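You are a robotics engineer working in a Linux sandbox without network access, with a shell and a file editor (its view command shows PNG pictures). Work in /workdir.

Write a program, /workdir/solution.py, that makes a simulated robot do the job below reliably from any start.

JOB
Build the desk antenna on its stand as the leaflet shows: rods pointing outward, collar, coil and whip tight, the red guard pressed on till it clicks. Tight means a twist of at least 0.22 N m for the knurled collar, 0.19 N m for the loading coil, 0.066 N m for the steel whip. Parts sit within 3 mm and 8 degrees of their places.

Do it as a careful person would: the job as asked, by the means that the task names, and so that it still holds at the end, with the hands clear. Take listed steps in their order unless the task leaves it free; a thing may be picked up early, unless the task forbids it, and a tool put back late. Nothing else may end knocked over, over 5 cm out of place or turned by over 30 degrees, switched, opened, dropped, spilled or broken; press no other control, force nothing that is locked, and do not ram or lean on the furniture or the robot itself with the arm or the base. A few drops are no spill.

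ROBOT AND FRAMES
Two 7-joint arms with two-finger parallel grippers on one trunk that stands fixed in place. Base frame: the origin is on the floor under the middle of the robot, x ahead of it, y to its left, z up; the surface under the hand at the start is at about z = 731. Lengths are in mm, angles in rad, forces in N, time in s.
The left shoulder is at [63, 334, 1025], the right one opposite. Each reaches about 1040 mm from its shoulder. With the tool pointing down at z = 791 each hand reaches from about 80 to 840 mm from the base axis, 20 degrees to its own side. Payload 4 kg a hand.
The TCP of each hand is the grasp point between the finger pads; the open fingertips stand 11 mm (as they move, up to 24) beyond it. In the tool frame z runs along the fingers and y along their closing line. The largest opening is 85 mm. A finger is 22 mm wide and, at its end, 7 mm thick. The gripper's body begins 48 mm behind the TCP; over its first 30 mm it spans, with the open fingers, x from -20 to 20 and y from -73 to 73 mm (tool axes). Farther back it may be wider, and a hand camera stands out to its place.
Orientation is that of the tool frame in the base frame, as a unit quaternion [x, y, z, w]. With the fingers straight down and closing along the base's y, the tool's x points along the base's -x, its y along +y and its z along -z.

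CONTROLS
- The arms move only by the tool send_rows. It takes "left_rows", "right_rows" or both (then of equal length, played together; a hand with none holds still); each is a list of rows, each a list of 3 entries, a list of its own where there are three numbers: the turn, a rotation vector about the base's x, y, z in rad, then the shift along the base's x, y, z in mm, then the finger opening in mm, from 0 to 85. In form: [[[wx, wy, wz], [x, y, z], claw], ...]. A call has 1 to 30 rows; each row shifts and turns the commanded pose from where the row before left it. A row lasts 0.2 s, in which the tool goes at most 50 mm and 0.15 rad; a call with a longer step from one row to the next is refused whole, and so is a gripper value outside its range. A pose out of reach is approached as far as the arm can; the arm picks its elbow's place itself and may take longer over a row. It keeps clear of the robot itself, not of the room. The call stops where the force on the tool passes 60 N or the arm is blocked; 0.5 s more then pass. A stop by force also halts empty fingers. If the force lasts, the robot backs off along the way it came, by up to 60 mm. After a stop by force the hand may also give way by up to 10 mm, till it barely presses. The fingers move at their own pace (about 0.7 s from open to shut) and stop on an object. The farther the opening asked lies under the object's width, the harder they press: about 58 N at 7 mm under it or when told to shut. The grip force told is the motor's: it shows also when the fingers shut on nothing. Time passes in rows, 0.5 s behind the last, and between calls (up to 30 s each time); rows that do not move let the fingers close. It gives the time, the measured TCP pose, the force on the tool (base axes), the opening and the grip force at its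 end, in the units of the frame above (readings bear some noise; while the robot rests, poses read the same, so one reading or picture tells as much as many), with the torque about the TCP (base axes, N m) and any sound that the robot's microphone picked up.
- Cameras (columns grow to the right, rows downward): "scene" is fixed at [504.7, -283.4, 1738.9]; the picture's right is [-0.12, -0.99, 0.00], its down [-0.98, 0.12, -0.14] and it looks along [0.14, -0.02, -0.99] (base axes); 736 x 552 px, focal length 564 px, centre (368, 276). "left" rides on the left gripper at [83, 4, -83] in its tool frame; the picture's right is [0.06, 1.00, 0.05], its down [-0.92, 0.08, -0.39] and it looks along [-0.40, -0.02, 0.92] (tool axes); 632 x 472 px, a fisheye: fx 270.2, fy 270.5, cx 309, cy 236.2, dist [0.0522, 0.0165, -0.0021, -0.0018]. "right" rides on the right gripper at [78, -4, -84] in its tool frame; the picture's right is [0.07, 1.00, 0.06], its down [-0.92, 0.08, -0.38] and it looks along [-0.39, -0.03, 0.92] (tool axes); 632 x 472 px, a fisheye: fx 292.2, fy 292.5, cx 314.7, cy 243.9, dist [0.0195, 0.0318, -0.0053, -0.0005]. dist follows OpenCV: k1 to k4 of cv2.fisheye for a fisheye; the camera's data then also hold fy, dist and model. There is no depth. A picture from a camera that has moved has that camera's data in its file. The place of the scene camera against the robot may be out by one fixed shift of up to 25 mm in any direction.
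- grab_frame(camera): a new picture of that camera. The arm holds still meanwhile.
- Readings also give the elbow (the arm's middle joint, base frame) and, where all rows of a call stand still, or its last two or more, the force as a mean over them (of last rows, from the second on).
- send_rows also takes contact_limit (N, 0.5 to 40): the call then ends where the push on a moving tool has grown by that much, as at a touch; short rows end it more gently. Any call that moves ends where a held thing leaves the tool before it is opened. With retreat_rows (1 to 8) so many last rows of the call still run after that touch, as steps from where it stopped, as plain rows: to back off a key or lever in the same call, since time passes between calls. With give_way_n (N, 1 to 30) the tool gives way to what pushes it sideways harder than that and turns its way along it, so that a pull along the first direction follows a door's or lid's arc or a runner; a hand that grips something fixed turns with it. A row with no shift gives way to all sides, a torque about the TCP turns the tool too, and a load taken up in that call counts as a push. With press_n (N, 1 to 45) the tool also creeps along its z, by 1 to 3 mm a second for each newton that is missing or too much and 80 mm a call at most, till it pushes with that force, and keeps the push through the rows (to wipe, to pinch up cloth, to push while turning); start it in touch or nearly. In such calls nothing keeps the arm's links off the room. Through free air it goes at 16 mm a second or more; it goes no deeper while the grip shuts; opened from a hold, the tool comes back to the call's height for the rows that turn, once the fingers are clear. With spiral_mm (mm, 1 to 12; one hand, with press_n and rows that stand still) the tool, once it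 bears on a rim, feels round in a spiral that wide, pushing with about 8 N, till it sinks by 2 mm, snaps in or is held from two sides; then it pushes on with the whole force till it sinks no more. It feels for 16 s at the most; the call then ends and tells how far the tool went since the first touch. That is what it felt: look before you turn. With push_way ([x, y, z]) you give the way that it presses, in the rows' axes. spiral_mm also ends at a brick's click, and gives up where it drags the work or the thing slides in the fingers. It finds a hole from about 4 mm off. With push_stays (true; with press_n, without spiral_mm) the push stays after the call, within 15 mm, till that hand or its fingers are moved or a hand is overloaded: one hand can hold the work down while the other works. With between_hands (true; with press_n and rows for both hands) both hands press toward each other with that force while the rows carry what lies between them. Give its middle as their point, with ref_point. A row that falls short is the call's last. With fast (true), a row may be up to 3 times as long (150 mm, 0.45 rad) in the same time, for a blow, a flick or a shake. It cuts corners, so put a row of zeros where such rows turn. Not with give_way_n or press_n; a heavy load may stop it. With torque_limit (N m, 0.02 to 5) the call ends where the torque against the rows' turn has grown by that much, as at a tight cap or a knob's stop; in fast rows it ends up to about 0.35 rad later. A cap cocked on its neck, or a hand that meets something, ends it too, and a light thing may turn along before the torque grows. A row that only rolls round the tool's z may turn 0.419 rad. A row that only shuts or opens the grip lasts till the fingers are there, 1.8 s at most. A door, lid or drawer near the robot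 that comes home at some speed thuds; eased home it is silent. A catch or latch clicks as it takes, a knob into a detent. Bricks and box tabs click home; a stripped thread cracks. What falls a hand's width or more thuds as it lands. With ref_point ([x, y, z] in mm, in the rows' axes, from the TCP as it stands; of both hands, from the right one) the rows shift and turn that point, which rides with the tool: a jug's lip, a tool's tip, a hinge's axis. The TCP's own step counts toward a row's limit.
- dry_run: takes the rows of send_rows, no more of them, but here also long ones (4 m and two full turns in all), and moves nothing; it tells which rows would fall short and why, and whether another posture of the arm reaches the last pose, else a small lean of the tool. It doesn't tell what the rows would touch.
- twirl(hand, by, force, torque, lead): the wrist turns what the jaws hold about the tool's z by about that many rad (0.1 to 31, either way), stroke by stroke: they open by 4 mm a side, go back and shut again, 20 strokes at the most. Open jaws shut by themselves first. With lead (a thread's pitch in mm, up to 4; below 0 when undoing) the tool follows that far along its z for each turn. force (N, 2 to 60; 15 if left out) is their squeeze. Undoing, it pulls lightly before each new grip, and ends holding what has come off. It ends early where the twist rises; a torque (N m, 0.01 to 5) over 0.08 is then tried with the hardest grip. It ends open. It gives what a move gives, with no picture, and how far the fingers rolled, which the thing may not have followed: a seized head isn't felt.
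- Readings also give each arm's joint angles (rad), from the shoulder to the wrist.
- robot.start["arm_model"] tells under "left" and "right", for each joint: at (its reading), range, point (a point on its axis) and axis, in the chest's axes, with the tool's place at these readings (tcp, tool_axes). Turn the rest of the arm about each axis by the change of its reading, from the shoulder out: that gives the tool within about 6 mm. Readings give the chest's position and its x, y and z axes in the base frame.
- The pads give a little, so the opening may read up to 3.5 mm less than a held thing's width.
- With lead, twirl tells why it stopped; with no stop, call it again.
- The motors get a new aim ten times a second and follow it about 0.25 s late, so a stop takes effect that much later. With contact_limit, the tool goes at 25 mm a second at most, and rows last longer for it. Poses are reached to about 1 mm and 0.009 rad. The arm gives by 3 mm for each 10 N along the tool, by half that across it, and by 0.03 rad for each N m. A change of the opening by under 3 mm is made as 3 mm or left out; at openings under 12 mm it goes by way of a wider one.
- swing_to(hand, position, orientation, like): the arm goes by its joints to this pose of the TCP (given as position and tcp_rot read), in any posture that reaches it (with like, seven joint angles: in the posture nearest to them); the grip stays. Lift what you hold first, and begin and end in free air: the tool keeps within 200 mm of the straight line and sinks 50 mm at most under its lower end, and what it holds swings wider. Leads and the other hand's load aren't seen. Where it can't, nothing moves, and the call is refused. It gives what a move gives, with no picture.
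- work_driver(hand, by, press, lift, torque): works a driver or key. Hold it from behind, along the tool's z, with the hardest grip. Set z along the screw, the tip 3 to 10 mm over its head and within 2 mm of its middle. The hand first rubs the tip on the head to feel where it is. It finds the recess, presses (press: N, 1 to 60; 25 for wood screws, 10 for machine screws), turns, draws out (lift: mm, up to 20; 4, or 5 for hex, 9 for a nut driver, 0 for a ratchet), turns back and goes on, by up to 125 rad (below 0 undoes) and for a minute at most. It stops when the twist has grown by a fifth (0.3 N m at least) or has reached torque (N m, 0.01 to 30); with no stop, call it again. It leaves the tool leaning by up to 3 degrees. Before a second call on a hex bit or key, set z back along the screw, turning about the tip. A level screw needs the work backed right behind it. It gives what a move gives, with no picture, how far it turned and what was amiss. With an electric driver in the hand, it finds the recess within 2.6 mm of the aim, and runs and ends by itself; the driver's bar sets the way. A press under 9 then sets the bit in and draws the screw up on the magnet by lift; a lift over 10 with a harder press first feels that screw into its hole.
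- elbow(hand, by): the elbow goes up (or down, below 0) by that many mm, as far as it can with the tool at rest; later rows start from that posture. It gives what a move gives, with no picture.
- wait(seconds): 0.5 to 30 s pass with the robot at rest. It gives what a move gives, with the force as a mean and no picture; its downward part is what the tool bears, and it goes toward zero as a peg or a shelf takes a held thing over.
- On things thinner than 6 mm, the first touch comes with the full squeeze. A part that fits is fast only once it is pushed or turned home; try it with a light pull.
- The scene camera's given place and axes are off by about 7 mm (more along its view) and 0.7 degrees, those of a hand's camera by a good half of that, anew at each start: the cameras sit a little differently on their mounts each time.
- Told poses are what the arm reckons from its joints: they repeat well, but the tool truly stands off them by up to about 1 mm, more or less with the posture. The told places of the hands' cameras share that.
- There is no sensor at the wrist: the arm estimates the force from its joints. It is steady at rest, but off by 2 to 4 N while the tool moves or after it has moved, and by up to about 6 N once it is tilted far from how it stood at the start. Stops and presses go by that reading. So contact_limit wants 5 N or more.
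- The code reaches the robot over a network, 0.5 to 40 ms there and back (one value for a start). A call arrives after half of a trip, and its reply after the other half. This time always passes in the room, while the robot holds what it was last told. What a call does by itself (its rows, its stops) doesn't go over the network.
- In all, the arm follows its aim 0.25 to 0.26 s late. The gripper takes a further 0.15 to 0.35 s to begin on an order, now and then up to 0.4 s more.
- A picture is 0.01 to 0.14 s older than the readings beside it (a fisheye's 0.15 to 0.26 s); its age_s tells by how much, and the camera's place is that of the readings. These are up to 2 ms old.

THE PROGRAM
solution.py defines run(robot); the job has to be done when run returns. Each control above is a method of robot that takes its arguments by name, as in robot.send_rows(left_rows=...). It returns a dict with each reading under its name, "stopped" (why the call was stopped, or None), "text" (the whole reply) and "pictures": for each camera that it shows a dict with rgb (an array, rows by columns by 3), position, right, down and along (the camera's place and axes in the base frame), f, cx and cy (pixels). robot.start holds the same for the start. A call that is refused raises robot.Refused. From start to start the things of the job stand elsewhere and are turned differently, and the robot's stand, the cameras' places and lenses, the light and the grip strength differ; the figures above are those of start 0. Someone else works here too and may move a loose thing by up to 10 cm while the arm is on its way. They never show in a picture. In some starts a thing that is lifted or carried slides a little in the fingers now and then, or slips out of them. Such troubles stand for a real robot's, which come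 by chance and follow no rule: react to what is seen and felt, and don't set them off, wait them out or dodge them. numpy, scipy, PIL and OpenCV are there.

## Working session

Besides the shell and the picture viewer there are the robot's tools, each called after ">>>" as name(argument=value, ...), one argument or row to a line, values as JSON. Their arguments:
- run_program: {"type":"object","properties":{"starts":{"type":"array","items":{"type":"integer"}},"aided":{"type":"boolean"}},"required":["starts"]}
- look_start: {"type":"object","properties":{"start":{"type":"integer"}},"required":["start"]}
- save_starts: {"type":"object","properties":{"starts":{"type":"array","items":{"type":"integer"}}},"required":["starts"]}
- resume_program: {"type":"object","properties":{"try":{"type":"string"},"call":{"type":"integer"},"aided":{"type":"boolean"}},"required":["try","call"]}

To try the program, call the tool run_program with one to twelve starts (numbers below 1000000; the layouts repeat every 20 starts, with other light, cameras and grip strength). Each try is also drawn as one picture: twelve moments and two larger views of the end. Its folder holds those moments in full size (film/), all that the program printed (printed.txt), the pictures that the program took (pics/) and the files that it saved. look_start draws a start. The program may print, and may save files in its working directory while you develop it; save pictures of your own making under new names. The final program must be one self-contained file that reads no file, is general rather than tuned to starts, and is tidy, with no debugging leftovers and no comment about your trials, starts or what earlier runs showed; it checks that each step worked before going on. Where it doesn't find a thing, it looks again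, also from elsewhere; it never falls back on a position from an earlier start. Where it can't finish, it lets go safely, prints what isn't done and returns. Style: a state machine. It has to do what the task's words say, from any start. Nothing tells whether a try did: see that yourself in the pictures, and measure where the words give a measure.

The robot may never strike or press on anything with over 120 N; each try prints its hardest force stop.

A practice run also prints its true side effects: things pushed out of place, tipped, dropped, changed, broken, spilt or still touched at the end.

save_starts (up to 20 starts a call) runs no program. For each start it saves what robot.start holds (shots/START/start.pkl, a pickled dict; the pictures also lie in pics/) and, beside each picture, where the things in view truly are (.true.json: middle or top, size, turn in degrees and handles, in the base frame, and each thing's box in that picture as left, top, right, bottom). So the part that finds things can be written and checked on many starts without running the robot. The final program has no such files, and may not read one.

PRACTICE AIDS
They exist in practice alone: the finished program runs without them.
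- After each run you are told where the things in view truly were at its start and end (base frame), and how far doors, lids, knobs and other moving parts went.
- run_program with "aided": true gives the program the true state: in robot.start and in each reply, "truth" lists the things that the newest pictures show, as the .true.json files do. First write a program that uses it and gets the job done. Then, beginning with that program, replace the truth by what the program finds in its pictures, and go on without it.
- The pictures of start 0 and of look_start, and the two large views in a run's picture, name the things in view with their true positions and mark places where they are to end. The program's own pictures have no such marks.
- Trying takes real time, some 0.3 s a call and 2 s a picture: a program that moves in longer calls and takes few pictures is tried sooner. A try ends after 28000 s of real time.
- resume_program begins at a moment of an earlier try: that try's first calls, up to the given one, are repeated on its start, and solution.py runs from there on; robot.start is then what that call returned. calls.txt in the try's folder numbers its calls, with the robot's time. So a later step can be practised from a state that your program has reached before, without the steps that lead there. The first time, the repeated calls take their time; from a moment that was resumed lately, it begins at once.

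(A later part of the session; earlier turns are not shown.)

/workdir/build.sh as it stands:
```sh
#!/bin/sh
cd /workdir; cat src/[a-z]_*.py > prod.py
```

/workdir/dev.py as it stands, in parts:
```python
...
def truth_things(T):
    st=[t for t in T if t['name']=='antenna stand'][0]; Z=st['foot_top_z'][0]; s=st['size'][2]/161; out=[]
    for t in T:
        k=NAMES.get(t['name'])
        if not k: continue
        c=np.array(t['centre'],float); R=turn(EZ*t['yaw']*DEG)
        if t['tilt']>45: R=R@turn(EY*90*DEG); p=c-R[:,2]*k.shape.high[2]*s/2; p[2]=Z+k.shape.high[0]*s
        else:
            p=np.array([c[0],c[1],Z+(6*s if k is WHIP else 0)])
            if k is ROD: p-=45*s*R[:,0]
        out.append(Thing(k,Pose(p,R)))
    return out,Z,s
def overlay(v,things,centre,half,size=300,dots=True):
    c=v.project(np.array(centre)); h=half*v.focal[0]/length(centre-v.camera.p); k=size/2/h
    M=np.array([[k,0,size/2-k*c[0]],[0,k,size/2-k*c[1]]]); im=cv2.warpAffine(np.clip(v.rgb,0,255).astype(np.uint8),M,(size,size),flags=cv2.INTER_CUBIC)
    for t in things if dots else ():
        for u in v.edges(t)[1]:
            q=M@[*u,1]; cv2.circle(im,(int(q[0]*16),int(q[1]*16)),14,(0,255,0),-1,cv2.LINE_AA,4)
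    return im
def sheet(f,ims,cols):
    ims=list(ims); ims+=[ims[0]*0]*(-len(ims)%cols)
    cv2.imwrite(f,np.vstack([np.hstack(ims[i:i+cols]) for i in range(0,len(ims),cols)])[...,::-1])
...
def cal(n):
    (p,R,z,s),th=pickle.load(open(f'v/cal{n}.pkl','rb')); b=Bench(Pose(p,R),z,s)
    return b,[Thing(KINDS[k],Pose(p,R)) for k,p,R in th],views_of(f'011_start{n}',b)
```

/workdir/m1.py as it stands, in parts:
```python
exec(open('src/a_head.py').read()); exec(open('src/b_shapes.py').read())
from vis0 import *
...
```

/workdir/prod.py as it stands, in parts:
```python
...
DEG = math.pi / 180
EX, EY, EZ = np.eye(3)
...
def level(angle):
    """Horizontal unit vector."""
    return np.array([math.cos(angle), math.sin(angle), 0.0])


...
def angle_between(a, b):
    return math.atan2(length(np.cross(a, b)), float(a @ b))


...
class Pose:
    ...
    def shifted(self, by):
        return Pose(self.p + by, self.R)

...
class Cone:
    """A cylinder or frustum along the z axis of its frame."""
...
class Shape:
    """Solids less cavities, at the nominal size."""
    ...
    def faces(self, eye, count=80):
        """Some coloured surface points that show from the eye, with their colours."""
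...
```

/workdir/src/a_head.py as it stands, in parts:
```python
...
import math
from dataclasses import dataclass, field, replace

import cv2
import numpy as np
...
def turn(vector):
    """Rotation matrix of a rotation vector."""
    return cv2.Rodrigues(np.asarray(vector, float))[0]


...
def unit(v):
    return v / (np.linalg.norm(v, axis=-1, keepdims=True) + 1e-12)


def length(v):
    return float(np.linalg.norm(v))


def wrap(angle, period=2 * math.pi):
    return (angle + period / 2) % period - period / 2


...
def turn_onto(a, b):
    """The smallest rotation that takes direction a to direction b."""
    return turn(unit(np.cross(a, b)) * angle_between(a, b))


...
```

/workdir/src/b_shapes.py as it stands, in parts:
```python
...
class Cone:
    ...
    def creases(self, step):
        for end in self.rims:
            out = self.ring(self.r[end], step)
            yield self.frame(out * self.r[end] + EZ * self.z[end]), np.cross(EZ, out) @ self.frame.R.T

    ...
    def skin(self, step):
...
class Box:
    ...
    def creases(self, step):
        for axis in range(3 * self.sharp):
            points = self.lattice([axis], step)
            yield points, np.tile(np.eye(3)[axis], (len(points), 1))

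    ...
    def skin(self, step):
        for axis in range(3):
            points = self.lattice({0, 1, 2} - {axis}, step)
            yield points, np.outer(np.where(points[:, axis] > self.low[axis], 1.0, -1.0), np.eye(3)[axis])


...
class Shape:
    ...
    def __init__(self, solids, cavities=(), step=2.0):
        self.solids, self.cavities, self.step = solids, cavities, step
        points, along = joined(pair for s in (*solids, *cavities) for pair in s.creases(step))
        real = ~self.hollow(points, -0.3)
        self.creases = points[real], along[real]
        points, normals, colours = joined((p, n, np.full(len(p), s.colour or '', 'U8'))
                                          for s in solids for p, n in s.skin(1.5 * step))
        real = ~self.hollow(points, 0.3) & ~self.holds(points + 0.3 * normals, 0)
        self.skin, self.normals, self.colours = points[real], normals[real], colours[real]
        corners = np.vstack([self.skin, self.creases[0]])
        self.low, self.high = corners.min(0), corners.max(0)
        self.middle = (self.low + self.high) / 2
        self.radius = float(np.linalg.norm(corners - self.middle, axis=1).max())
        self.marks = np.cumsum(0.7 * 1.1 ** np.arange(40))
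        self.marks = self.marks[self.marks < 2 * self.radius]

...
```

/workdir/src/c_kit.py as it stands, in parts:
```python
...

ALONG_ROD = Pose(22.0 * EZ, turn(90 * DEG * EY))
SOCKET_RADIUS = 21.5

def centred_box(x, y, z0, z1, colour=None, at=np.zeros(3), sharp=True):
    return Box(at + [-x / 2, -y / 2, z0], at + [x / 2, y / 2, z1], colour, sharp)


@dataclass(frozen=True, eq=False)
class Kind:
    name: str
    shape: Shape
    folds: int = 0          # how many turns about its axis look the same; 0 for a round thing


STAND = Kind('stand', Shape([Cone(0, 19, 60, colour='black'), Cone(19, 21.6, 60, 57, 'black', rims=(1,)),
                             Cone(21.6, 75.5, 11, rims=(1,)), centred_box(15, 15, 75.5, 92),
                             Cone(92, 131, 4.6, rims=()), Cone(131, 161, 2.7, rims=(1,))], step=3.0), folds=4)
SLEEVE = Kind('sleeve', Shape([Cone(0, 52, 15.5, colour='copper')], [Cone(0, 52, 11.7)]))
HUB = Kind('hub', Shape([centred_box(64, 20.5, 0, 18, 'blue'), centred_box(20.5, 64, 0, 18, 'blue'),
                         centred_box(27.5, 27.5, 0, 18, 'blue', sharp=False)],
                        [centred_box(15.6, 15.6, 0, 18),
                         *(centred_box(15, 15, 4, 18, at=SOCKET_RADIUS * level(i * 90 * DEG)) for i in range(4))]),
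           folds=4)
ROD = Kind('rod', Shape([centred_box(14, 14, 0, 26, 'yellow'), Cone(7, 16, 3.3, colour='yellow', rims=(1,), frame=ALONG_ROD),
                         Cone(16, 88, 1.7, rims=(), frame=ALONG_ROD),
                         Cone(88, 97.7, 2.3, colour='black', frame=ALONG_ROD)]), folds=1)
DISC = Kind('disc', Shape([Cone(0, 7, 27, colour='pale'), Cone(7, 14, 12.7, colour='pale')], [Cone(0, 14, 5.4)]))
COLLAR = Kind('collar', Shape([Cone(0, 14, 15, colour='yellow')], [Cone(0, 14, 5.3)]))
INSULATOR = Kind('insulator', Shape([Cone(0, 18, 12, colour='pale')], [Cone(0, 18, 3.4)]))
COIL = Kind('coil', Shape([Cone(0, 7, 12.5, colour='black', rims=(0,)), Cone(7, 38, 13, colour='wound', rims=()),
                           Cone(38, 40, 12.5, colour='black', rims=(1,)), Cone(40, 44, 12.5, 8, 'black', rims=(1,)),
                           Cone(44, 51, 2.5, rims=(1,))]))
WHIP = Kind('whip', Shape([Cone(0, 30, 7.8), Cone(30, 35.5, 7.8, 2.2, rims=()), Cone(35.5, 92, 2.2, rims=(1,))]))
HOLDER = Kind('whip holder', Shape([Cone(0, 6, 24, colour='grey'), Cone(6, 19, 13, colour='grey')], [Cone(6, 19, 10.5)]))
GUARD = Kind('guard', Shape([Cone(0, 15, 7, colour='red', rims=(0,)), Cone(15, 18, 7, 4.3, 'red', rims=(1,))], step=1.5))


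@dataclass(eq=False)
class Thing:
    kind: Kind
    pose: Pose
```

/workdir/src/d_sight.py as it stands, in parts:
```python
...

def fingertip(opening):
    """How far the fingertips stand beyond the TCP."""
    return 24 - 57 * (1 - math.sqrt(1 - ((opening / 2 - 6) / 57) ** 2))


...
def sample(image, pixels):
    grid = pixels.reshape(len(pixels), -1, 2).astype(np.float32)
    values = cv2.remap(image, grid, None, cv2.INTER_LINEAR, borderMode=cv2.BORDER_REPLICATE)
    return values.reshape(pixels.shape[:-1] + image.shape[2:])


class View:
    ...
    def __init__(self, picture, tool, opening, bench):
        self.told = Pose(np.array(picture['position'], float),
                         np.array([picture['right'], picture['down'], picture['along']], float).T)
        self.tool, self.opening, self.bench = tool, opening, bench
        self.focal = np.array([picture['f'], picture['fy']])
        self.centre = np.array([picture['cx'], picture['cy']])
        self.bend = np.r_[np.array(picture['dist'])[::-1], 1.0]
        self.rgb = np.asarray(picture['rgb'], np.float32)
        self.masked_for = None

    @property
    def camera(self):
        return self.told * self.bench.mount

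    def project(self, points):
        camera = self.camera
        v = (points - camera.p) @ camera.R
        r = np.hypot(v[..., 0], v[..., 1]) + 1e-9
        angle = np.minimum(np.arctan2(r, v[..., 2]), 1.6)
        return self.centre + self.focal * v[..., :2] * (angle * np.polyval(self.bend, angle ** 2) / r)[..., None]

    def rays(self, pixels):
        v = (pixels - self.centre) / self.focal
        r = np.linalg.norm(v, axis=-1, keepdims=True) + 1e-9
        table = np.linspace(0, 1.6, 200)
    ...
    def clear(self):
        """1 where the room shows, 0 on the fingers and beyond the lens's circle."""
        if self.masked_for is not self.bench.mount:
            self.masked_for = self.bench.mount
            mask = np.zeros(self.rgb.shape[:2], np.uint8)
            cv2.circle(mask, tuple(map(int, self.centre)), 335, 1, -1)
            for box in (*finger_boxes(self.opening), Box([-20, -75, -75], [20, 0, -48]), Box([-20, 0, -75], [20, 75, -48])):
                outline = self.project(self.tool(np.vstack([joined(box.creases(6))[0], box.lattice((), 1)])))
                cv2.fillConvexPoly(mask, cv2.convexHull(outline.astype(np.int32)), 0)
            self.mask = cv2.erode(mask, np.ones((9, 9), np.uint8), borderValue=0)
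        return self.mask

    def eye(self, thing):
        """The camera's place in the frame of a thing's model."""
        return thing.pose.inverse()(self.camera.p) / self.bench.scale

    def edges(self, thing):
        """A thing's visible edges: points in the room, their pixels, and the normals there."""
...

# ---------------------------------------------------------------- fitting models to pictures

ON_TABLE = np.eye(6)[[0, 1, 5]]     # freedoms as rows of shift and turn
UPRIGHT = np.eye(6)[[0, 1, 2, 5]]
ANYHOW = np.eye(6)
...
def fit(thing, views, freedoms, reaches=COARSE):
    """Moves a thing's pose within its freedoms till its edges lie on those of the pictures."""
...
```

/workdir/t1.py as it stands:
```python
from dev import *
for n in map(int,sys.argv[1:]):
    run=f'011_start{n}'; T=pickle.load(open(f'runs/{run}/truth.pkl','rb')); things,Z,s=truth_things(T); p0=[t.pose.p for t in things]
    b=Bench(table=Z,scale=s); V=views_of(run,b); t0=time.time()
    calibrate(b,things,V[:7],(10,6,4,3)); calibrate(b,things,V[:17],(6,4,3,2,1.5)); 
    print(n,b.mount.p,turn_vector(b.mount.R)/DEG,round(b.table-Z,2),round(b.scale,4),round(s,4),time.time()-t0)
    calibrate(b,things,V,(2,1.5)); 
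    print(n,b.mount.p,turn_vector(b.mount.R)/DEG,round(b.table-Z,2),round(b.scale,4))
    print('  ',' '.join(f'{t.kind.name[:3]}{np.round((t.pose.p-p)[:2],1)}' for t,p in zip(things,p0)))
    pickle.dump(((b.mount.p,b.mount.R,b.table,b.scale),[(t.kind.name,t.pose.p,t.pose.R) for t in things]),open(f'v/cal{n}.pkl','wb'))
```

```bash
cd /workdir && python3 - <<'E'
s=open('src/c_kit.py').read()
a=s.index("STAND = Kind"); b=s.index("@dataclass(eq=False)\nclass Thing")
s=s[:a]+'''STAND = Kind('stand', Shape([Cone(0, 19, 60, colour='black'), Cone(19, 22, 60, 57, 'black', rims=(1,)),
                             Cone(22, 76, 11, rims=(1,)), centred_box(14.5, 14.5, 76, 92),
                             Cone(92, 131, 4.8, rims=()), Cone(131, 161.5, 2.8, rims=(1,))], step=3.0), folds=4)
SLEEVE = Kind('sleeve', Shape([Cone(0, 52, 15.5, colour='copper')],
                              [Cone(0, 50.5, 11.7), Cone(50.5, 52, 11.7, 13.4, rims=(1,))]))
SOCKETS = [SOCKET_RADIUS * level(i * 90 * DEG) for i in range(4)]
HUB = Kind('hub', Shape([centred_box(64, 20.8, 0, 18, 'blue'), centred_box(20.8, 64, 0, 18, 'blue'),
                         centred_box(28, 28, 0, 18, 'blue', sharp=False)],
                        [centred_box(15.2, 15.2, 0, 18), *(centred_box(15, 15, 4, 17.2, at=at) for at in SOCKETS),
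                         *(centred_box(18, 18, 17.2, 18, at=at, sharp=False) for at in SOCKETS)]), folds=4)
ROD = Kind('rod', Shape([centred_box(14, 14, 0, 26, 'yellow'),
                         Cone(7, 16, 3.3, colour='yellow', rims=(1,), frame=ALONG_ROD),
                         Cone(16, 88.5, 1.6, rims=(), frame=ALONG_ROD),
                         Cone(88.5, 98.3, 2.5, colour='black', frame=ALONG_ROD)]), folds=1)
DISC = Kind('disc', Shape([Cone(0, 7.8, 27, colour='pale'), Cone(7.8, 14, 12.8, colour='pale')], [Cone(0, 14, 5.3)]))
COLLAR = Kind('collar', Shape([Cone(0, 14, 14.7, colour='yellow')], [Cone(0, 14, 5.3)]))
INSULATOR = Kind('insulator', Shape([Cone(0, 18, 12, colour='pale')],
                                    [Cone(0, 16.7, 3.5), Cone(16.7, 18, 3.5, 5, rims=())]))
COIL = Kind('coil', Shape([Cone(0, 8, 13, colour='black', rims=(0,)), Cone(8, 36, 13, colour='wound', rims=()),
                           Cone(36, 41, 13, colour='black', rims=(1,)), Cone(41, 44, 13, 8.5, 'black', rims=(1,)),
                           Cone(44, 51, 2.5, rims=(1,))]))
WHIP = Kind('whip', Shape([Cone(0, 30, 8), Cone(30, 36, 8, 2.3, rims=()), Cone(36, 92, 2.3, rims=(1,))]))
HOLDER = Kind('whip holder', Shape([Cone(0, 6, 24, colour='grey'), Cone(6, 19, 11, colour='grey')],
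                                   [Cone(6, 19, 9, rims=())]))
GUARD = Kind('guard', Shape([Cone(0, 15.3, 7, colour='red'), Cone(15.3, 18, 7, 4.2, 'red', rims=(1,))], step=1.5))


'''+s[b:]
s=s.replace("Pose(22.0 * EZ","Pose(21.0 * EZ")
open('src/c_kit.py','w').write(s)
s=open('src/d_sight.py').read()
s=s.replace('''        self.rgb = np.asarray(picture['rgb'], np.float32)
        self.masked_for = None
''','''        self.rgb = np.asarray(picture['rgb'], np.float32)
        self.masked_for = None
        self.rgb *= TABLE_GREY / self.table_colour()

    def table_colour(self):
        pixels = np.argwhere(self.clear[::8, ::8])[:, ::-1] * 8
        x, y, _ = self.on_level(pixels, self.bench.table).T
        colours = self.rgb[pixels[:, 1], pixels[:, 0]]
        inside = within_bench(x, y)
        colours = colours[inside] if inside.sum() > 100 else colours
        brightness = colours.sum(1)
        return np.median(colours[brightness > 0.6 * np.percentile(brightness, 70)], 0) + 1e-3

    def on_level(self, pixels, z):
        rays, origin = self.rays(pixels), self.camera.p
        return origin + rays * (z - origin[2]) / np.minimum(rays[..., 2:], -1e-3)
''')
s=s.replace('''def fingertip(opening):''','''TABLE_GREY = 160.0                      # pictures are balanced so that the table has this grey
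BENCH_X, BENCH_Y = (250, 960), (-1050, 170)


def within_bench(x, y):
    return (x > BENCH_X[0]) & (x < BENCH_X[1]) & (y > BENCH_Y[0]) & (y < BENCH_Y[1])


def fingertip(opening):''')
open('src/d_sight.py','w').write(s)
E
sed -i "s#st\['size'\]\[2\]/161#st['size'][2]/162#" dev.py; ./build.sh; python3 t1.py 1 2 3 > v/o1 2>&1 & python3 t1.py 4 9 15 > v/o2; wait; cat v/o1 v/o2 | cut -c1-75
cat > t5.py <<'E'
from dev import *
from collections import defaultdict
D=defaultdict(list)
for n in (1,2,3,4,9,15):
    b,things,V=cal(n); w=[t for t in things if t.kind is WHIP][0]; things.append(Thing(HOLDER,w.pose.shifted(-6*b.scale*EZ)))
    for v in V:
        for t in things:
            e=v.eye(t)
            if angle_between(e,EZ)>50*DEG: continue
            P,C=t.kind.shape.faces(e)
            if not len(P): continue
            u=v.project(t.pose(P*b.scale)); ok=sample(v.clear,u)>0
            for c,x in zip(C[ok],sample(v.rgb,u)[ok]): D[t.kind.name,c].append(x)
        px=np.argwhere(v.clear[::16,::16])[:,::-1]*16; X=v.on_level(px,b.table); ok=(X[:,0]>330)&(X[:,0]<750)&(X[:,1]>-800)&(X[:,1]<-100)&(cKDTree([t.pose.p for t in things]).query(X)[0]>100)
        D['table',str(n)]+=list(v.rgb[px[ok,1],px[ok,0]])
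for k,x in D.items():
    L=np.log(np.array(x)+12); q=[3,15,50,85,97]
    print(k[0][:6],k[1],'r-g',np.percentile(L[:,0]-L[:,1],q),'g-b',np.percentile(L[:,1]-L[:,2],q),'max',np.percentile(np.max(x,1),q).astype(int))
E
python3 t5.py
```

```text
1 [ 8.67  0.47 -1.92] [-0.03  0.31  0.15] 0.22 1.0686 1.0679 3.518620967864
1 [ 8.49  0.24 -2.06] [-0.07  0.35  0.13] 0.43 1.0677
   sta[ 0.9 -0.5] sle[ 0.3 -1.1] hub[ 0.5 -0.1] rod[-0.2  0.5] rod[-1.2 -1.
2 [ 1.68 -0.75 -2.38] [ 0.06 -0.03 -0.1 ] -0.4 0.9366 0.9383 3.615103960037
2 [ 1.31 -0.71 -2.29] [ 0.06  0.03 -0.12] 0.03 0.9353
   sta[-0.4  0.6] sle[0.1 0.4] hub[ 0.2 -0.2] rod[ 0.9 -0. ] rod[-0.3  0.5]
3 [ 0.25  3.62 -9.57] [-0.1  -0.22  0.19] 0.87 0.9488 0.9506 3.460875034332
3 [ 0.    2.93 -9.65] [-0.21 -0.18  0.19] 0.89 0.9487
   sta[0.2 0.4] sle[0.2 0.4] hub[0.4 0.1] rod[1.3 1.5] rod[1.5 0.3] rod[0.1
4 [ 2.14  2.02 -6.63] [-0.02 -0.32 -0.23] 0.64 1.0107 1.0123 3.790340900421
4 [ 1.78  1.93 -6.68] [-0.03 -0.26 -0.24] 0.54 1.0107
   sta[-0.4 -0. ] sle[ 0.1 -0.7] hub[-0.  -0.1] rod[-0.6 -1.3] rod[ 0.5 -0.
9 [ 5.01 -0.47  1.32] [-0.26 -0.19 -0.3 ] -0.2 0.953 0.9506 4.0078387260437
9 [ 4.88 -0.23  1.37] [-0.23 -0.17 -0.31] 0.2 0.9517
   sta[-0.2  0.1] sle[-0.7 -0.1] hub[-0.5 -0.1] rod[0.1 0.2] rod[-1.1  0.2]
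15 [-1.34 -0.11  0.68] [-0.22 -0.   -0.41] 0.24 1.0261 1.0247 3.93269610404
15 [-1.41 -0.19  0.76] [-0.25  0.02 -0.43] 0.53 1.0247
   sta[0.3 0.1] sle[ 0.5 -0.3] hub[ 0.9 -0.1] rod[ 0.8 -0.3] rod[0.7 1.3] r
stand black r-g [-0.05 -0.03 -0.01  0.    0.02] g-b [-0.04 -0.02  0.01  0.04  0.08] max [ 31  44  61  84 103]
sleeve copper r-g [0.19 0.35 0.47 0.56 0.69] g-b [0.19 0.33 0.53 0.65 0.74] max [ 66  84 109 174 218]
rod yellow r-g [0.06 0.13 0.23 0.32 0.36] g-b [0.13 0.38 0.83 1.33 1.71] max [ 74  92 130 179 235]
rod black r-g [-0.03 -0.02  0.    0.03  0.08] g-b [-0.02 -0.    0.04  0.12  0.21] max [ 17  26  61 120 157]
disc pale r-g [-0.04 -0.03  0.02  0.05  0.06] g-b [-0.1  -0.06 -0.01  0.05  0.08] max [103 161 200 235 286]
table 1 r-g [-0.02 -0.01 -0.    0.01  0.01] g-b [-0.03 -0.02 -0.    0.02  0.03] max [ 54 142 159 181 192]
hub blue r-g [-0.81 -0.67 -0.51 -0.39 -0.15] g-b [-0.64 -0.57 -0.44 -0.32 -0.21] max [ 44  67 135 227 258]
collar yellow r-g [0.02 0.09 0.21 0.28 0.42] g-b [0.1  0.45 0.82 1.27 1.81] max [ 74 106 180 236 265]
whip h grey r-g [-0.03 -0.01  0.    0.02  0.05] g-b [-0.01  0.    0.03  0.06  0.11] max [ 43  70 103 130 152]
insula pale r-g [-0.01 -0.    0.02  0.04  0.05] g-b [0.01 0.02 0.04 0.07 0.11] max [ 90 117 197 246 266]
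table 2 r-g [-0.01 -0.01  0.    0.01  0.02] g-b [-0.03 -0.02 -0.    0.02  0.04] max [130 142 161 176 188]
guard red r-g [0.08 0.34 0.74 0.93 1.21] g-b [-0.04  0.01  0.3   0.6   0.77] max [  2  75 126 170 215]
table 3 r-g [-0.02 -0.01  0.    0.01  0.02] g-b [-0.03 -0.01  0.01  0.02  0.04] max [ 64 139 155 173 187]
table 4 r-g [-0.02 -0.01  0.    0.01  0.02] g-b [-0.03 -0.01  0.01  0.04  0.08] max [ 39 131 151 181 198]
table 9 r-g [-0.02 -0.01  0.    0.01  0.02] g-b [-0.03 -0.02 -0.    0.01  0.02] max [127 147 164 189 200]
coil black r-g [-0.05 -0.02  0.03  0.39  0.62] g-b [-0.01  0.02  0.1   0.29  0.59] max [  0  16  31  74 133]
coil wound r-g [0.32 0.38 0.51 0.62 0.84] g-b [0.1  0.2  0.3  0.45 0.71] max [ 17  60  95 130 158]
table 15 r-g [-0.02 -0.01  0.    0.01  0.01] g-b [-0.02 -0.02 -0.    0.01  0.02] max [ 56 141 161 184 195]
```

```bash
cd /workdir && cat >> dev.py <<'E'
def rectify(v,frame,ra,rb,ppm,gain=1,grid=10):
    u=np.arange(ra[0],ra[1],1/ppm);w=np.arange(rb[1],rb[0],-1/ppm)
    X=frame(np.stack([*np.meshgrid(u,w),np.zeros((len(w),len(u)))],-1))
    im=np.clip(gain*sample(v.rgb,v.project(X)),0,255).astype(np.uint8)
    if grid:
        for g in range(int(np.ceil(ra[0]/grid))*grid,int(ra[1]),grid): im[::5,int(round((g-ra[0])*ppm))]=(0,255,255) if g else (255,0,0)
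        for g in range(int(np.floor(rb[1]/grid))*grid,int(rb[0]),-grid): im[int(round((rb[1]-g)*ppm)),::5]=(0,255,255) if g else (255,0,0)
    return im
E
cat > t6.py <<'E'
from dev import *
ims=[];im2=[]
for n in (1,2,3,4,9,15):
    b,things,V=cal(n); v=V[6]; M=np.max([w.rgb for w in V],0).max(-1)
    px=np.argwhere(M<25)[:,::-1]; r=np.linalg.norm(px-v.centre,axis=1); r=r[r>280]; print(n,v.centre,v.focal,np.percentile(r,[.1,1]),angle_between(v.rays(v.centre+[np.percentile(r,.1),0]),v.camera.R[:,2])/DEG,v.opening)
    v.rgb=np.percentile([w.rgb for w in V],60,0).astype(np.float32)
    F=v.tool*Pose(11*EX,np.array([EY,EZ,EX]).T)
    ims.append(np.hstack([rectify(v,F,(-60,-30),(-25,20),10,2),rectify(v,F,(30,60),(-25,20),10,2)]))
sheet('v/a5.png',ims,3)
E
python3 t6.py
```

```text
1 [315.2 243.4] [290.8 291. ] [280.3  282.39] 51.88975574442918 85.3
2 [329.1 239.7] [293.6 293.9] [280.19 282.62] 52.82866482754739 85.2
3 [328.2 238.3] [292.3 292.5] [280.17 282.18] 53.528476123478214 85.2
4 [322.8 234.8] [277.5 277.7] [280.43 289.57] 55.68263553312955 85.1
9 [319.5 231.3] [267.4 267.6] [280.65 286.67] 57.47978793705274 85.3
15 [321.  243.9] [278.1 278.3] [280.4  285.91] 55.11878032829713 85.3
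```

View /workdir/v/a5.png

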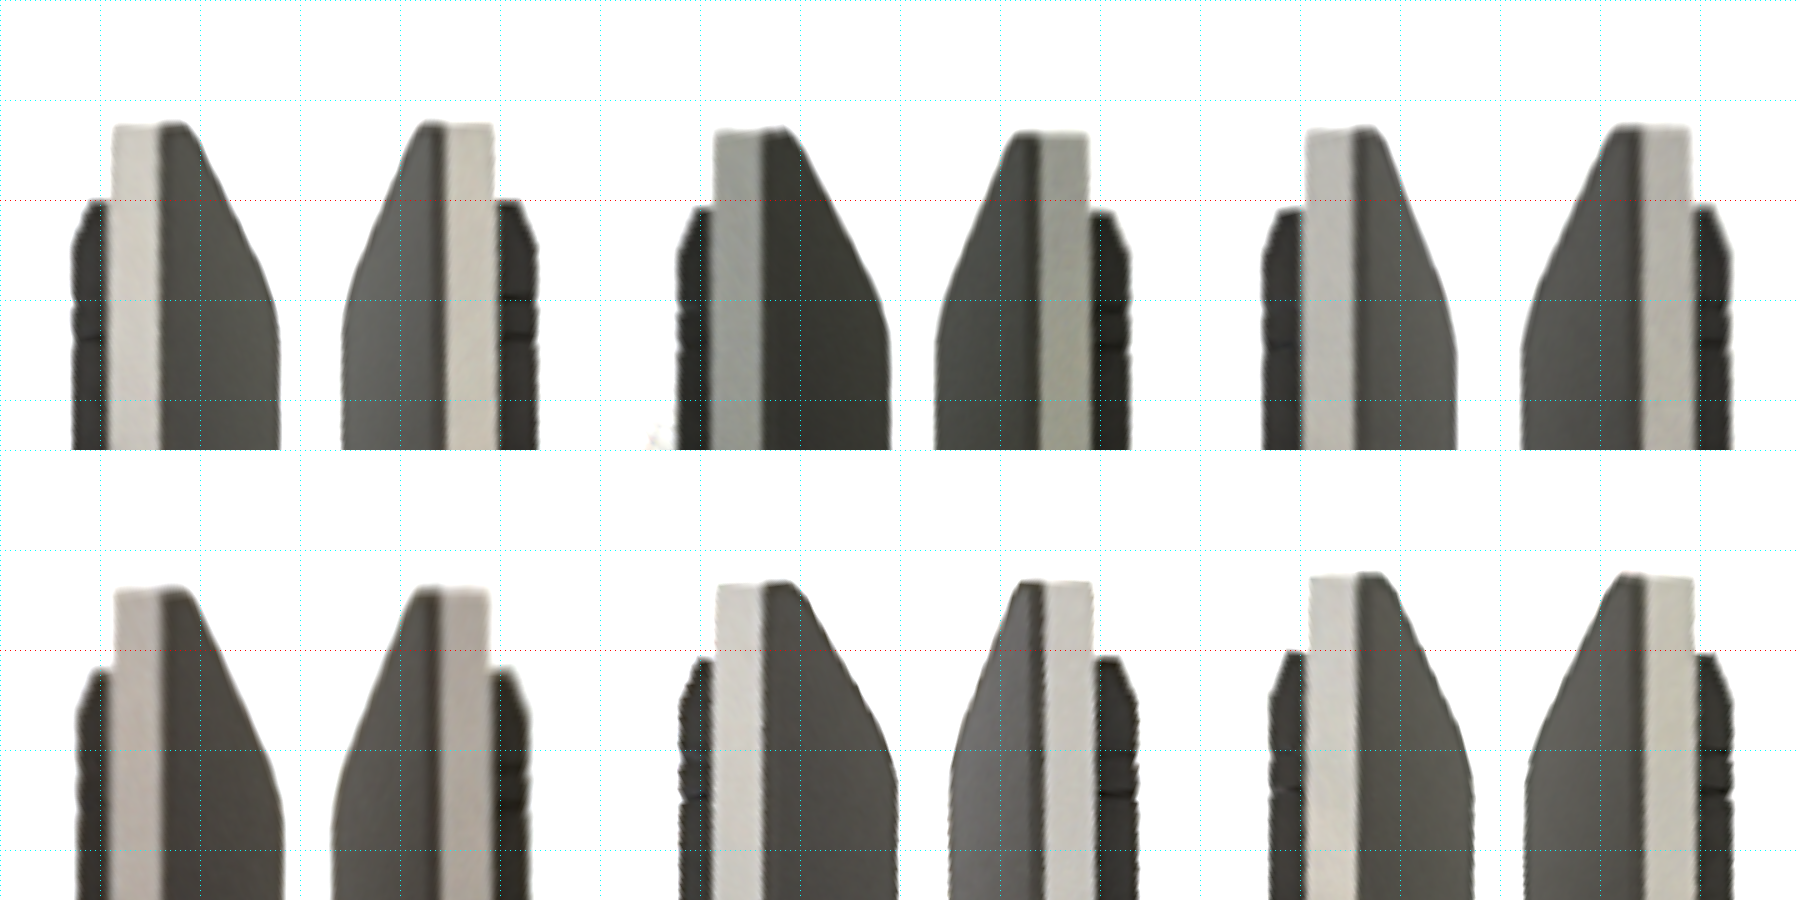

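```bash
cd /workdir && python3 - <<'E'
s=open('src/d_sight.py').read()
s=s.replace("cv2.circle(mask, tuple(map(int, self.centre)), 335, 1, -1)","cv2.circle(mask, tuple(map(int, self.centre)), self.lens_radius, 1, -1)")
s=s.replace('''        self.masked_for = None
        self.rgb *=''','''        self.masked_for = None
        black = np.linalg.norm(np.argwhere(self.rgb[:100].max(-1) < 6)[:, ::-1] - self.centre, axis=1)
        self.lens_radius = int(np.percentile(np.r_[black[black > 290], 340], 2))
        self.rgb *=''')
s=s.replace('''

# ---------------------------------------------------------------- fitting models to pictures
''','''
    @cached_property
    def grain(self):
        """The direction of the picture's edges as a doubled angle, of length 0 (none) to 1 (sharp)."""
        soft = cv2.GaussianBlur(self.rgb, (0, 0), 0.6)
        dx, dy = (cv2.Sobel(soft, cv2.CV_32F, i, 1 - i, scale=1 / 8) for i in (1, 0))
        doubled = np.dstack([(dx * dx - dy * dy).sum(2), 2 * (dx * dy).sum(2)])
        power = (dx * dx + dy * dy).sum(2)
        return doubled / (0.5 * power + 0.5 * cv2.dilate(power, np.ones((3, 3))) + 60)[..., None]

    def agreement(self, thing, shifts=np.zeros((1, 2))):
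        """How well the picture shows the thing, for each shift in pixels; None if it is out of view."""
        shape, eye = thing.kind.shape, self.eye(thing)
        if sample(self.clear, self.project(thing.pose(shape.skin[::9] * self.bench.scale))).mean() < 0.6:
            return None
        _, pixels, normals = self.edges(thing)
        if len(pixels) < 8:
            return None
        doubled = np.stack([normals[:, 0] ** 2 - normals[:, 1] ** 2, 2 * normals[:, 0] * normals[:, 1]], 1)
        score = np.maximum((sample(self.grain, pixels + shifts[:, None]) * doubled).sum(2).mean(1), 0)
        points, colours = shape.faces(eye)
        for colour in set(colours):
            chosen = colours == colour
            seen = sample(self.rgb, self.project(thing.pose(points[chosen] * self.bench.scale)) + shifts[:, None])
            score *= (likeness(colour, seen).mean(1) + 0.02) ** (0.7 * chosen.mean())
        return score


def ramp(value, zero, one):
    return np.clip((value - zero) / (one - zero), 0, 1)


HUES = {'yellow': (76, 16), 'copper': (47, 18), 'wound': (33, 25), 'red': (15, 24), 'blue': (-140, 35)}


def likeness(colour, rgb):
    """How far balanced pixels are of a named colour, from 0 to 1."""
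    red, green, blue = np.moveaxis(np.log(rgb + 12), -1, 0)
    chroma, value = np.hypot(red - green, green - blue), rgb.max(-1) / TABLE_GREY
    if colour in HUES:
        hue, spread = HUES[colour]
        off = wrap(np.arctan2(green - blue, red - green) - hue * DEG) / (spread * DEG)
        return ramp(chroma, 0.15, 0.45) * np.exp(-off ** 4)
    shade = {'black': ramp(value, 0.75, 0.5), 'grey': ramp(value, 0.25, 0.45) * ramp(value, 1.05, 0.8),
             'pale': ramp(value, 0.5, 1.3), 'steel': ramp(abs(value - 1), 0.05, 0.4) * ramp(value, 0.2, 0.5)}
    return ramp(chroma, 0.4, 0.2) * shade[colour]


# ---------------------------------------------------------------- fitting models to pictures
''')
open('src/d_sight.py','w').write(s)
s=open('src/a_head.py').read()
s=s.replace("from dataclasses import dataclass, field, replace\n","from dataclasses import dataclass, field\nfrom functools import cached_property\n")
open('src/a_head.py','w').write(s)
s=open('src/c_kit.py').read()
a=s.index("@dataclass(frozen=True, eq=False)\nclass Kind"); b=s.index("@dataclass(eq=False)\nclass Thing")
s=s[:a]+'''@dataclass(frozen=True, eq=False)
class Kind:
    name: str
    folds: int              # how many turns about its axis look the same; 0 for a round thing
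    colour: str             # the blob that it makes in a picture: its colour,
    height: float           # the height of its middle
    size: float             # and its radius
    shape: Shape


STAND = Kind('stand', 4, 'black', 20, 60, Shape(
    [Cone(0, 19, 60, colour='black'), Cone(19, 22, 60, 57, 'black', rims=(1,)), Cone(22, 76, 11, rims=(1,)),
     centred_box(14.5, 14.5, 76, 92), Cone(92, 131, 4.8, rims=()), Cone(131, 161.5, 2.8, rims=(1,))], step=3.0))
SLEEVE = Kind('sleeve', 0, 'copper', 28, 20, Shape(
    [Cone(0, 52, 15.5, colour='copper')], [Cone(0, 50.5, 11.7), Cone(50.5, 52, 11.7, 13.4, rims=(1,))]))
HUB = Kind('hub', 4, 'blue', 11, 27, Shape(
    [centred_box(64, 20.8, 0, 18, 'blue'), centred_box(20.8, 64, 0, 18, 'blue'),
     centred_box(28, 28, 0, 18, 'blue', sharp=False)],
    [centred_box(15.2, 15.2, 0, 18), *(centred_box(15, 15, 4, 17.2, at=at) for at in SOCKETS),
     *(centred_box(18, 18, 17.2, 18, at=at, sharp=False) for at in SOCKETS)]))
ROD = Kind('rod', 1, 'yellow', 15, 11, Shape(
    [centred_box(14, 14, 0, 26, 'yellow'), Cone(7, 16, 3.3, colour='yellow', rims=(1,), frame=ALONG_ROD),
     Cone(16, 88.5, 1.6, rims=(), frame=ALONG_ROD), Cone(88.5, 98.3, 2.5, colour='black', frame=ALONG_ROD)]))
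DISC = Kind('disc', 0, 'pale', 8, 27, Shape(
    [Cone(0, 7.8, 27, colour='pale'), Cone(7.8, 14, 12.8, colour='pale')], [Cone(0, 14, 5.3)]))
COLLAR = Kind('collar', 0, 'yellow', 9, 15, Shape([Cone(0, 14, 14.7, colour='yellow')], [Cone(0, 14, 5.3)]))
INSULATOR = Kind('insulator', 0, 'pale', 15, 12, Shape(
    [Cone(0, 18, 12, colour='pale')], [Cone(0, 16.7, 3.5), Cone(16.7, 18, 3.5, 5, rims=())]))
COIL = Kind('coil', 0, 'wound', 22, 15, Shape(
    [Cone(0, 8, 13, colour='black', rims=(0,)), Cone(8, 36, 13, colour='wound', rims=()),
     Cone(36, 41, 13, colour='black', rims=(1,)), Cone(41, 44, 13, 8.5, 'black', rims=(1,)),
     Cone(44, 51, 2.5, rims=(1,))]))
WHIP = Kind('whip', 0, 'steel', 17, 11, Shape(
    [Cone(0, 30, 8), Cone(30, 36, 8, 2.3, rims=()), Cone(36, 92, 2.3, rims=(1,))]))
HOLDER = Kind('whip holder', 0, 'grey', 6, 24, Shape(
    [Cone(0, 6, 24, colour='grey'), Cone(6, 19, 11, colour='grey')]))
WHIP_IN_HOLDER = Pose(6.0 * EZ)
FULL_HOLDER = Kind('whip in its holder', 0, 'grey', 6, 24, Shape(
    [*HOLDER.shape.solids, *(Cone(*s.z, *s.r, rims=s.rims, frame=WHIP_IN_HOLDER) for s in WHIP.shape.solids)]))
GUARD = Kind('guard', 0, 'red', 9, 9, Shape(
    [Cone(0, 15.3, 7, colour='red'), Cone(15.3, 18, 7, 4.2, 'red', rims=(1,))], step=1.5))


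'''+s[b:]
s=s.replace("SOCKET_RADIUS = 21.5","SOCKETS = [21.5 * level(i * 90 * DEG) for i in range(4)]")
open('src/c_kit.py','w').write(s)
E
cat > src/e_find.py <<'E'

# ---------------------------------------------------------------- finding things

def match(thing, views):
    """The pictures' mean agreement with a thing; near pictures count more."""
    scores = [(view.agreement(thing), length(view.camera.p - thing.pose.p) ** -2) for view in views]
    scores = [(score[0], weight) for score, weight in scores if score is not None]
    return sum(s * w for s, w in scores) / sum(w for _, w in scores) if scores else 0.0


def nearest_views(views, point, count):
    showing = [view for view in views if sample(view.clear, view.project(point[None]))[0]]
    return sorted(showing, key=lambda view: length(view.camera.p - point))[:count]


def blobs(kind, view, allowed, count):
    """Pixels where a blob of a kind's colour and size shows over an allowed place."""
    bench = view.bench
    cell = kind.size * bench.scale / 5
    x, y = np.meshgrid(np.arange(BENCH_X[0] - 60, BENCH_X[1] + 60, cell), np.arange(BENCH_Y[0] - 60, BENCH_Y[1] + 60, cell))
    points = np.dstack([x, y, np.full(x.shape, bench.table + kind.height * bench.scale)])
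    pixels = view.project(points)
    clear = sample(view.clear, pixels) * (unit(view.camera.p - points)[..., 2] > 0.6)
    colour = (likeness(kind.colour, sample(view.rgb, pixels)) * clear).astype(np.float32)
    inner, outer = (cv2.GaussianBlur(colour, (0, 0), sigma) / (cv2.GaussianBlur(clear.astype(np.float32), (0, 0), sigma) + 1e-3)
                    for sigma in (2.8, 5.6))
    response = inner - outer
    peaks = (response == cv2.dilate(response, np.ones((7, 7)))) & (response > 0.03) & (clear > 0)
    peaks[peaks] = allowed(points[peaks])
    return pixels[peaks][np.argsort(-response[peaks])[:count]]


def resting(kind, up, yaw, bench):
    """The pose of a thing that lies at the base frame's axis with its side 'up' on top."""
    R = turn(yaw * EZ) @ (turn(math.pi * EY) if up[2] < -0.9 else turn_onto(up, EZ))
    return Pose((bench.table - bench.scale * (kind.shape.hull @ R[2]).min()) * EZ, R)


def yaws(kind, up):
    if abs(up[2]) > 0.9 and kind.folds == 0:
        return [0.0]
    reach = np.linalg.norm(np.cross(kind.shape.hull - kind.height * EZ, up), axis=1).max()
    period = 2 * math.pi / (kind.folds if abs(up[2]) > 0.9 else 1)
    return np.linspace(0, period, 2 * math.ceil(period / min(0.3, 5 / reach) / 2), endpoint=False)


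def guesses(kind, view, pixel, ups, rise, count=2):
    """The resting poses that explain a blob best, on a level that much above the table."""
    bench, scored = view.bench, []
    spread = (5 + 0.2 * kind.size) * view.focal[0] / length(view.on_level(pixel, bench.table) - view.camera.p)
    shifts = np.dstack(np.meshgrid(*[np.linspace(-spread, spread, 11)] * 2)).reshape(-1, 2)
    for up in ups:
        for yaw in yaws(kind, up):
            pose = resting(kind, up, yaw, bench).shifted(rise * EZ)
            middle = pose(kind.height * bench.scale * EZ)
            scores = view.agreement(Thing(kind, pose.shifted(view.on_level(pixel, middle[2]) - middle)), shifts)
            if scores is not None:
                place = view.on_level(pixel + shifts[scores.argmax()], middle[2])
                scored.append((scores.max(), Thing(kind, pose.shifted(place - middle))))
    return sorted(scored, key=lambda pair: -pair[0])[:count]


def middle_of(thing, bench):
    return thing.pose(thing.kind.height * bench.scale * EZ)


def detect(kind, views, ups, allowed, count=5):
    """Things of a kind that rest on the table, with their matches, the best first."""
    bench, found = views[0].bench, []
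    seeds = [(view, pixel, view.on_level(pixel, bench.table + kind.height * bench.scale))
             for view in views for pixel in blobs(kind, view, allowed, count)]
    tried = []
    for view, pixel, place in sorted(seeds, key=lambda seed: length(seed[2] - seed[0].camera.p)):
        if sum(length(place - other) < 4 + kind.size / 2 for other in tried) >= 2:
            continue
        tried.append(place)
        near = nearest_views(views, place, 4)
        for score, thing in guesses(kind, view, pixel, ups, 0):
            if score > 0.15:
                fit(thing, near, ON_TABLE, (4, 2.5, 1.5))
                found.append((match(thing, near) * (1 if len(near) > 1 else 0.7), thing))
    return distinct(found, bench)


def distinct(found, bench):
    kept = []
    for score, thing in sorted(found, key=lambda pair: -pair[0]):
        if all(length(middle_of(thing, bench) - middle_of(other, bench)) > thing.kind.size for _, other in kept):
            kept.append((score, thing))
    return kept

E
python3 - <<'E'
s=open('/workdir/src/b_shapes.py').read()
s=s.replace('''        corners = np.vstack([self.skin, self.creases[0]])
        self.low, self.high = corners.min(0), corners.max(0)''','''        self.hull = np.vstack([self.skin, self.creases[0]])
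        self.low, self.high = self.hull.min(0), self.hull.max(0)''').replace("norm(corners - self.middle","norm(self.hull - self.middle")
open('/workdir/src/b_shapes.py','w').write(s)
E
./build.sh; cat > t7.py <<'E'
from dev import *
for n in map(int,sys.argv[1:]):
    b,things,V=cal(n); V=V[:17]; print('--',n,V[0].lens_radius)
    for k,ups in((STAND,[EZ]),(HUB,[EZ]),(SLEEVE,[EZ]),(COLLAR,[EZ]),(ROD,[EZ]),(COIL,[EX]),(GUARD,[EX]),(DISC,[EZ]),(INSULATOR,[EZ]),(FULL_HOLDER,[EZ])):
        t0=time.time(); F=detect(k,V[:7] if k is STAND else V[:10],ups,lambda P:within_bench(P[:,0],P[:,1]),7 if k is ROD else 4)
        tr=[t for t in things if t.kind is (WHIP if k is FULL_HOLDER else k)]
        def lab(t):
            d=min(length((t.pose.p-u.pose.p)[:2]) for u in tr)
            return f'*{d:.1f}' if d<5 else str(t.pose.p[:2].astype(int))
        print(k.name[:6],round(time.time()-t0,1),*[f'{s:.2f}{lab(t)}' for s,t in F[:len(tr)+2]])
E
python3 t7.py 1 2 3 > v/o1 2>&1 & python3 t7.py 4 9 15 > v/o2 2>&1; wait; cat v/o1 v/o2
```

```text
-- 1 359
stand 3.1 0.53*0.1
hub 1.2 0.42*1.0
sleeve 0.5 0.64*0.3
collar 0.4 0.62*0.3 0.13[ 493 -848] 0.09[ 369 -698]
rod 17.2 0.53*0.1 0.52*0.1 0.49*0.4 0.46*0.4 0.07[ 637 -241]
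coil 3.2 0.44*0.5 0.10[759  35] 0.06[ 545 -385]
guard 3.0 0.17*1.2 0.15[ 553 -193] 0.12[ 559 -179]
disc 0.2 0.09[ 828 -648]
insula 0.7 0.34[769 153] 0.17[901  72] 0.15[892  61]
whip i 0.2 0.39*0.6
-- 2 348
stand 2.7 0.53*0.5
hub 0.9 0.37*0.6
sleeve 0.4 0.63*0.2
collar 0.5 0.70*0.3 0.15[ 647 -500] 0.12[ 773 -313]
rod 15.3 0.48*0.4 0.35*0.1 0.34*0.2 0.30*0.4
coil 3.0 0.44*0.2 0.11[ 446 -530]
guard 2.2 0.48[ 698 -524] 0.14[ 459 -538] 0.12[ 922 -240]
disc 0.3 0.53*0.2 0.07[ 869 -425] 0.06[ 912 -415]
insula 0.6 0.11[ 857 -433] 0.10[ 856 -266] 0.09[ 857 -384]
whip i 0.3 0.39*1.2
-- 3 343
stand 2.6 0.51*0.3
hub 1.0 0.41*0.3
sleeve 0.4 0.63*0.3
collar 0.5 0.67*0.4 0.13[ 551 -131]
rod 9.5 0.43*0.1 0.40*0.2 0.39*0.1 0.39*0.4
coil 2.8 0.30[ 761 -153] 0.09[ 708 -408]
guard 2.0 0.58*0.2 0.01[ 697 -447] 0.00[ 695 -462]
disc 0.3 0.13[ 267 -524] 0.12[870 -60] 0.09[ 907 -391]
insula 0.7 0.41*0.4 0.18[ 275 -511] 0.16[ 894 -377]
whip i 0.4 0.40*0.5 0.08[ 697 -430] 0.06[ 594 -538]
-- 4 329
stand 2.1 0.54*0.5
hub 0.9 0.39*0.7
sleeve 0.3 0.56*0.2
collar 0.5 0.64*0.6 0.10[ 435 -418]
rod 11.4 0.43*0.4 0.40*0.1 0.34*0.7 0.32*0.5 0.07[ 314 -766]
coil 2.9 0.43*0.4 0.11[ 660 -160]
guard 2.3 0.42[ 758 -436] 0.07[634  27] 0.06[ 617 -115]
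disc 0.2 0.16[ 258 -515] 0.05[ 922 -478]
insula 0.7 0.57*0.2 0.12[ 267 -500] 0.08[ 899 -297]
whip i 0.4 0.44*0.4 0.05[ 624 -543]
-- 9 320
stand 3.0 0.50*0.5
hub 1.2 0.42*0.3
sleeve 0.3 0.61*0.4
collar 0.5 0.54*1.0 0.16[ 632 -310] 0.14[ 451 -542]
rod 12.8 0.49*0.3 0.49*0.2 0.48*0.2 0.38*0.4
coil 3.0 0.50*0.2 0.08[ 649 -102]
guard 2.4 0.39[ 596 -250] 0.18[ 689 -530] 0.16[ 688 -514]
disc 0.3 0.57*0.3 0.07[ 809 -694] 0.07[ 869 -361]
insula 0.7 0.69*0.3 0.30[861 154] 0.18[ 603 -549]
whip i 0.3 0.31*0.1
-- 15 331
stand 3.0 0.54*0.5
hub 1.1 0.50*0.6
sleeve 0.3 0.49*0.1
collar 0.4 0.65*0.1
rod 10.9 0.50*0.1 0.49*0.3 0.41*0.3 0.41*0.1
coil 2.0 0.34[ 695 -231]
guard 1.8 0.45*0.2 0.17[ 712 -223] 0.12[ 702 -229]
disc 0.2 0.09[ 911 -609]
insula 0.6 0.51*0.3 0.33[832 138] 0.13[ 900 -611]
whip i 0.3 0.39*0.2
```

```bash
cd /workdir && cat > t8.py <<'E'
from dev import *
ims=[]
for n in (1,2,3,4,9,15):
    b,things,V=cal(n)
    for k in (DISC,INSULATOR,GUARD,COIL):
        t=[t for t in things if t.kind is k][0]; m=middle_of(t,b); out=[]
        for v in nearest_views(V[:10],m,2)+nearest_views(V,m,1):
            px=blobs(k,v,lambda P:within_bench(P[:,0],P[:,1]),30); d=np.linalg.norm(v.on_level(px,m[2])-m,axis=1) if len(px) else np.array([99])
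            a=v.agreement(t); out.append(f'rank{d.argmin()} d{d.min():.0f} a{-1 if a is None else a[0]:.2f}'); ims.append(overlay(v,[t],m,k.size*2.2,155,False))
        print(n,k.name,out)
sheet('v/a6.png',ims,12)
E
python3 t8.py | grep -v coil
```

```text
1 disc ['rank11 d7 a0.50', 'rank12 d4 a0.42', 'rank0 d7 a0.78']
1 insulator ['rank15 d2 a0.66', 'rank10 d7 a0.45', 'rank2 d2 a0.88']
1 guard ['rank3 d5 a0.11', 'rank4 d8 a0.16', 'rank0 d5 a0.13']
2 disc ['rank3 d3 a0.54', 'rank2 d8 a0.51', 'rank0 d3 a0.58']
2 insulator ['rank21 d85 a0.44', 'rank16 d94 a0.28', 'rank11 d37 a0.68']
2 guard ['rank0 d0 a0.30', 'rank0 d3 a0.44', 'rank0 d2 a0.28']
3 disc ['rank4 d5 a0.51', 'rank13 d12 a0.53', 'rank2 d2 a0.60']
3 insulator ['rank19 d6 a0.53', 'rank6 d8 a0.39', 'rank4 d5 a0.70']
3 guard ['rank0 d0 a0.58', 'rank0 d1 a0.67', 'rank0 d1 a0.38']
4 disc ['rank13 d11 a0.54', 'rank17 d16 a0.58', 'rank0 d5 a0.71']
4 insulator ['rank5 d1 a0.58', 'rank6 d5 a0.67', 'rank8 d5 a0.85']
4 guard ['rank1 d2 a0.39', 'rank1 d2 a0.39', 'rank0 d2 a0.37']
9 disc ['rank2 d6 a0.55', 'rank2 d4 a0.46', 'rank1 d4 a0.75']
9 insulator ['rank5 d4 a0.73', 'rank8 d5 a0.70', 'rank2 d4 a0.75']
9 guard ['rank1 d3 a0.42', 'rank0 d5 a0.42', 'rank0 d3 a0.27']
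15 disc ['rank6 d8 a0.61', 'rank4 d8 a0.65', 'rank0 d5 a0.61']
15 insulator ['rank6 d9 a0.44', 'rank9 d2 a0.58', 'rank4 d4 a0.86']
15 guard ['rank0 d1 a0.32', 'rank0 d2 a0.50', 'rank0 d1 a0.52']
```

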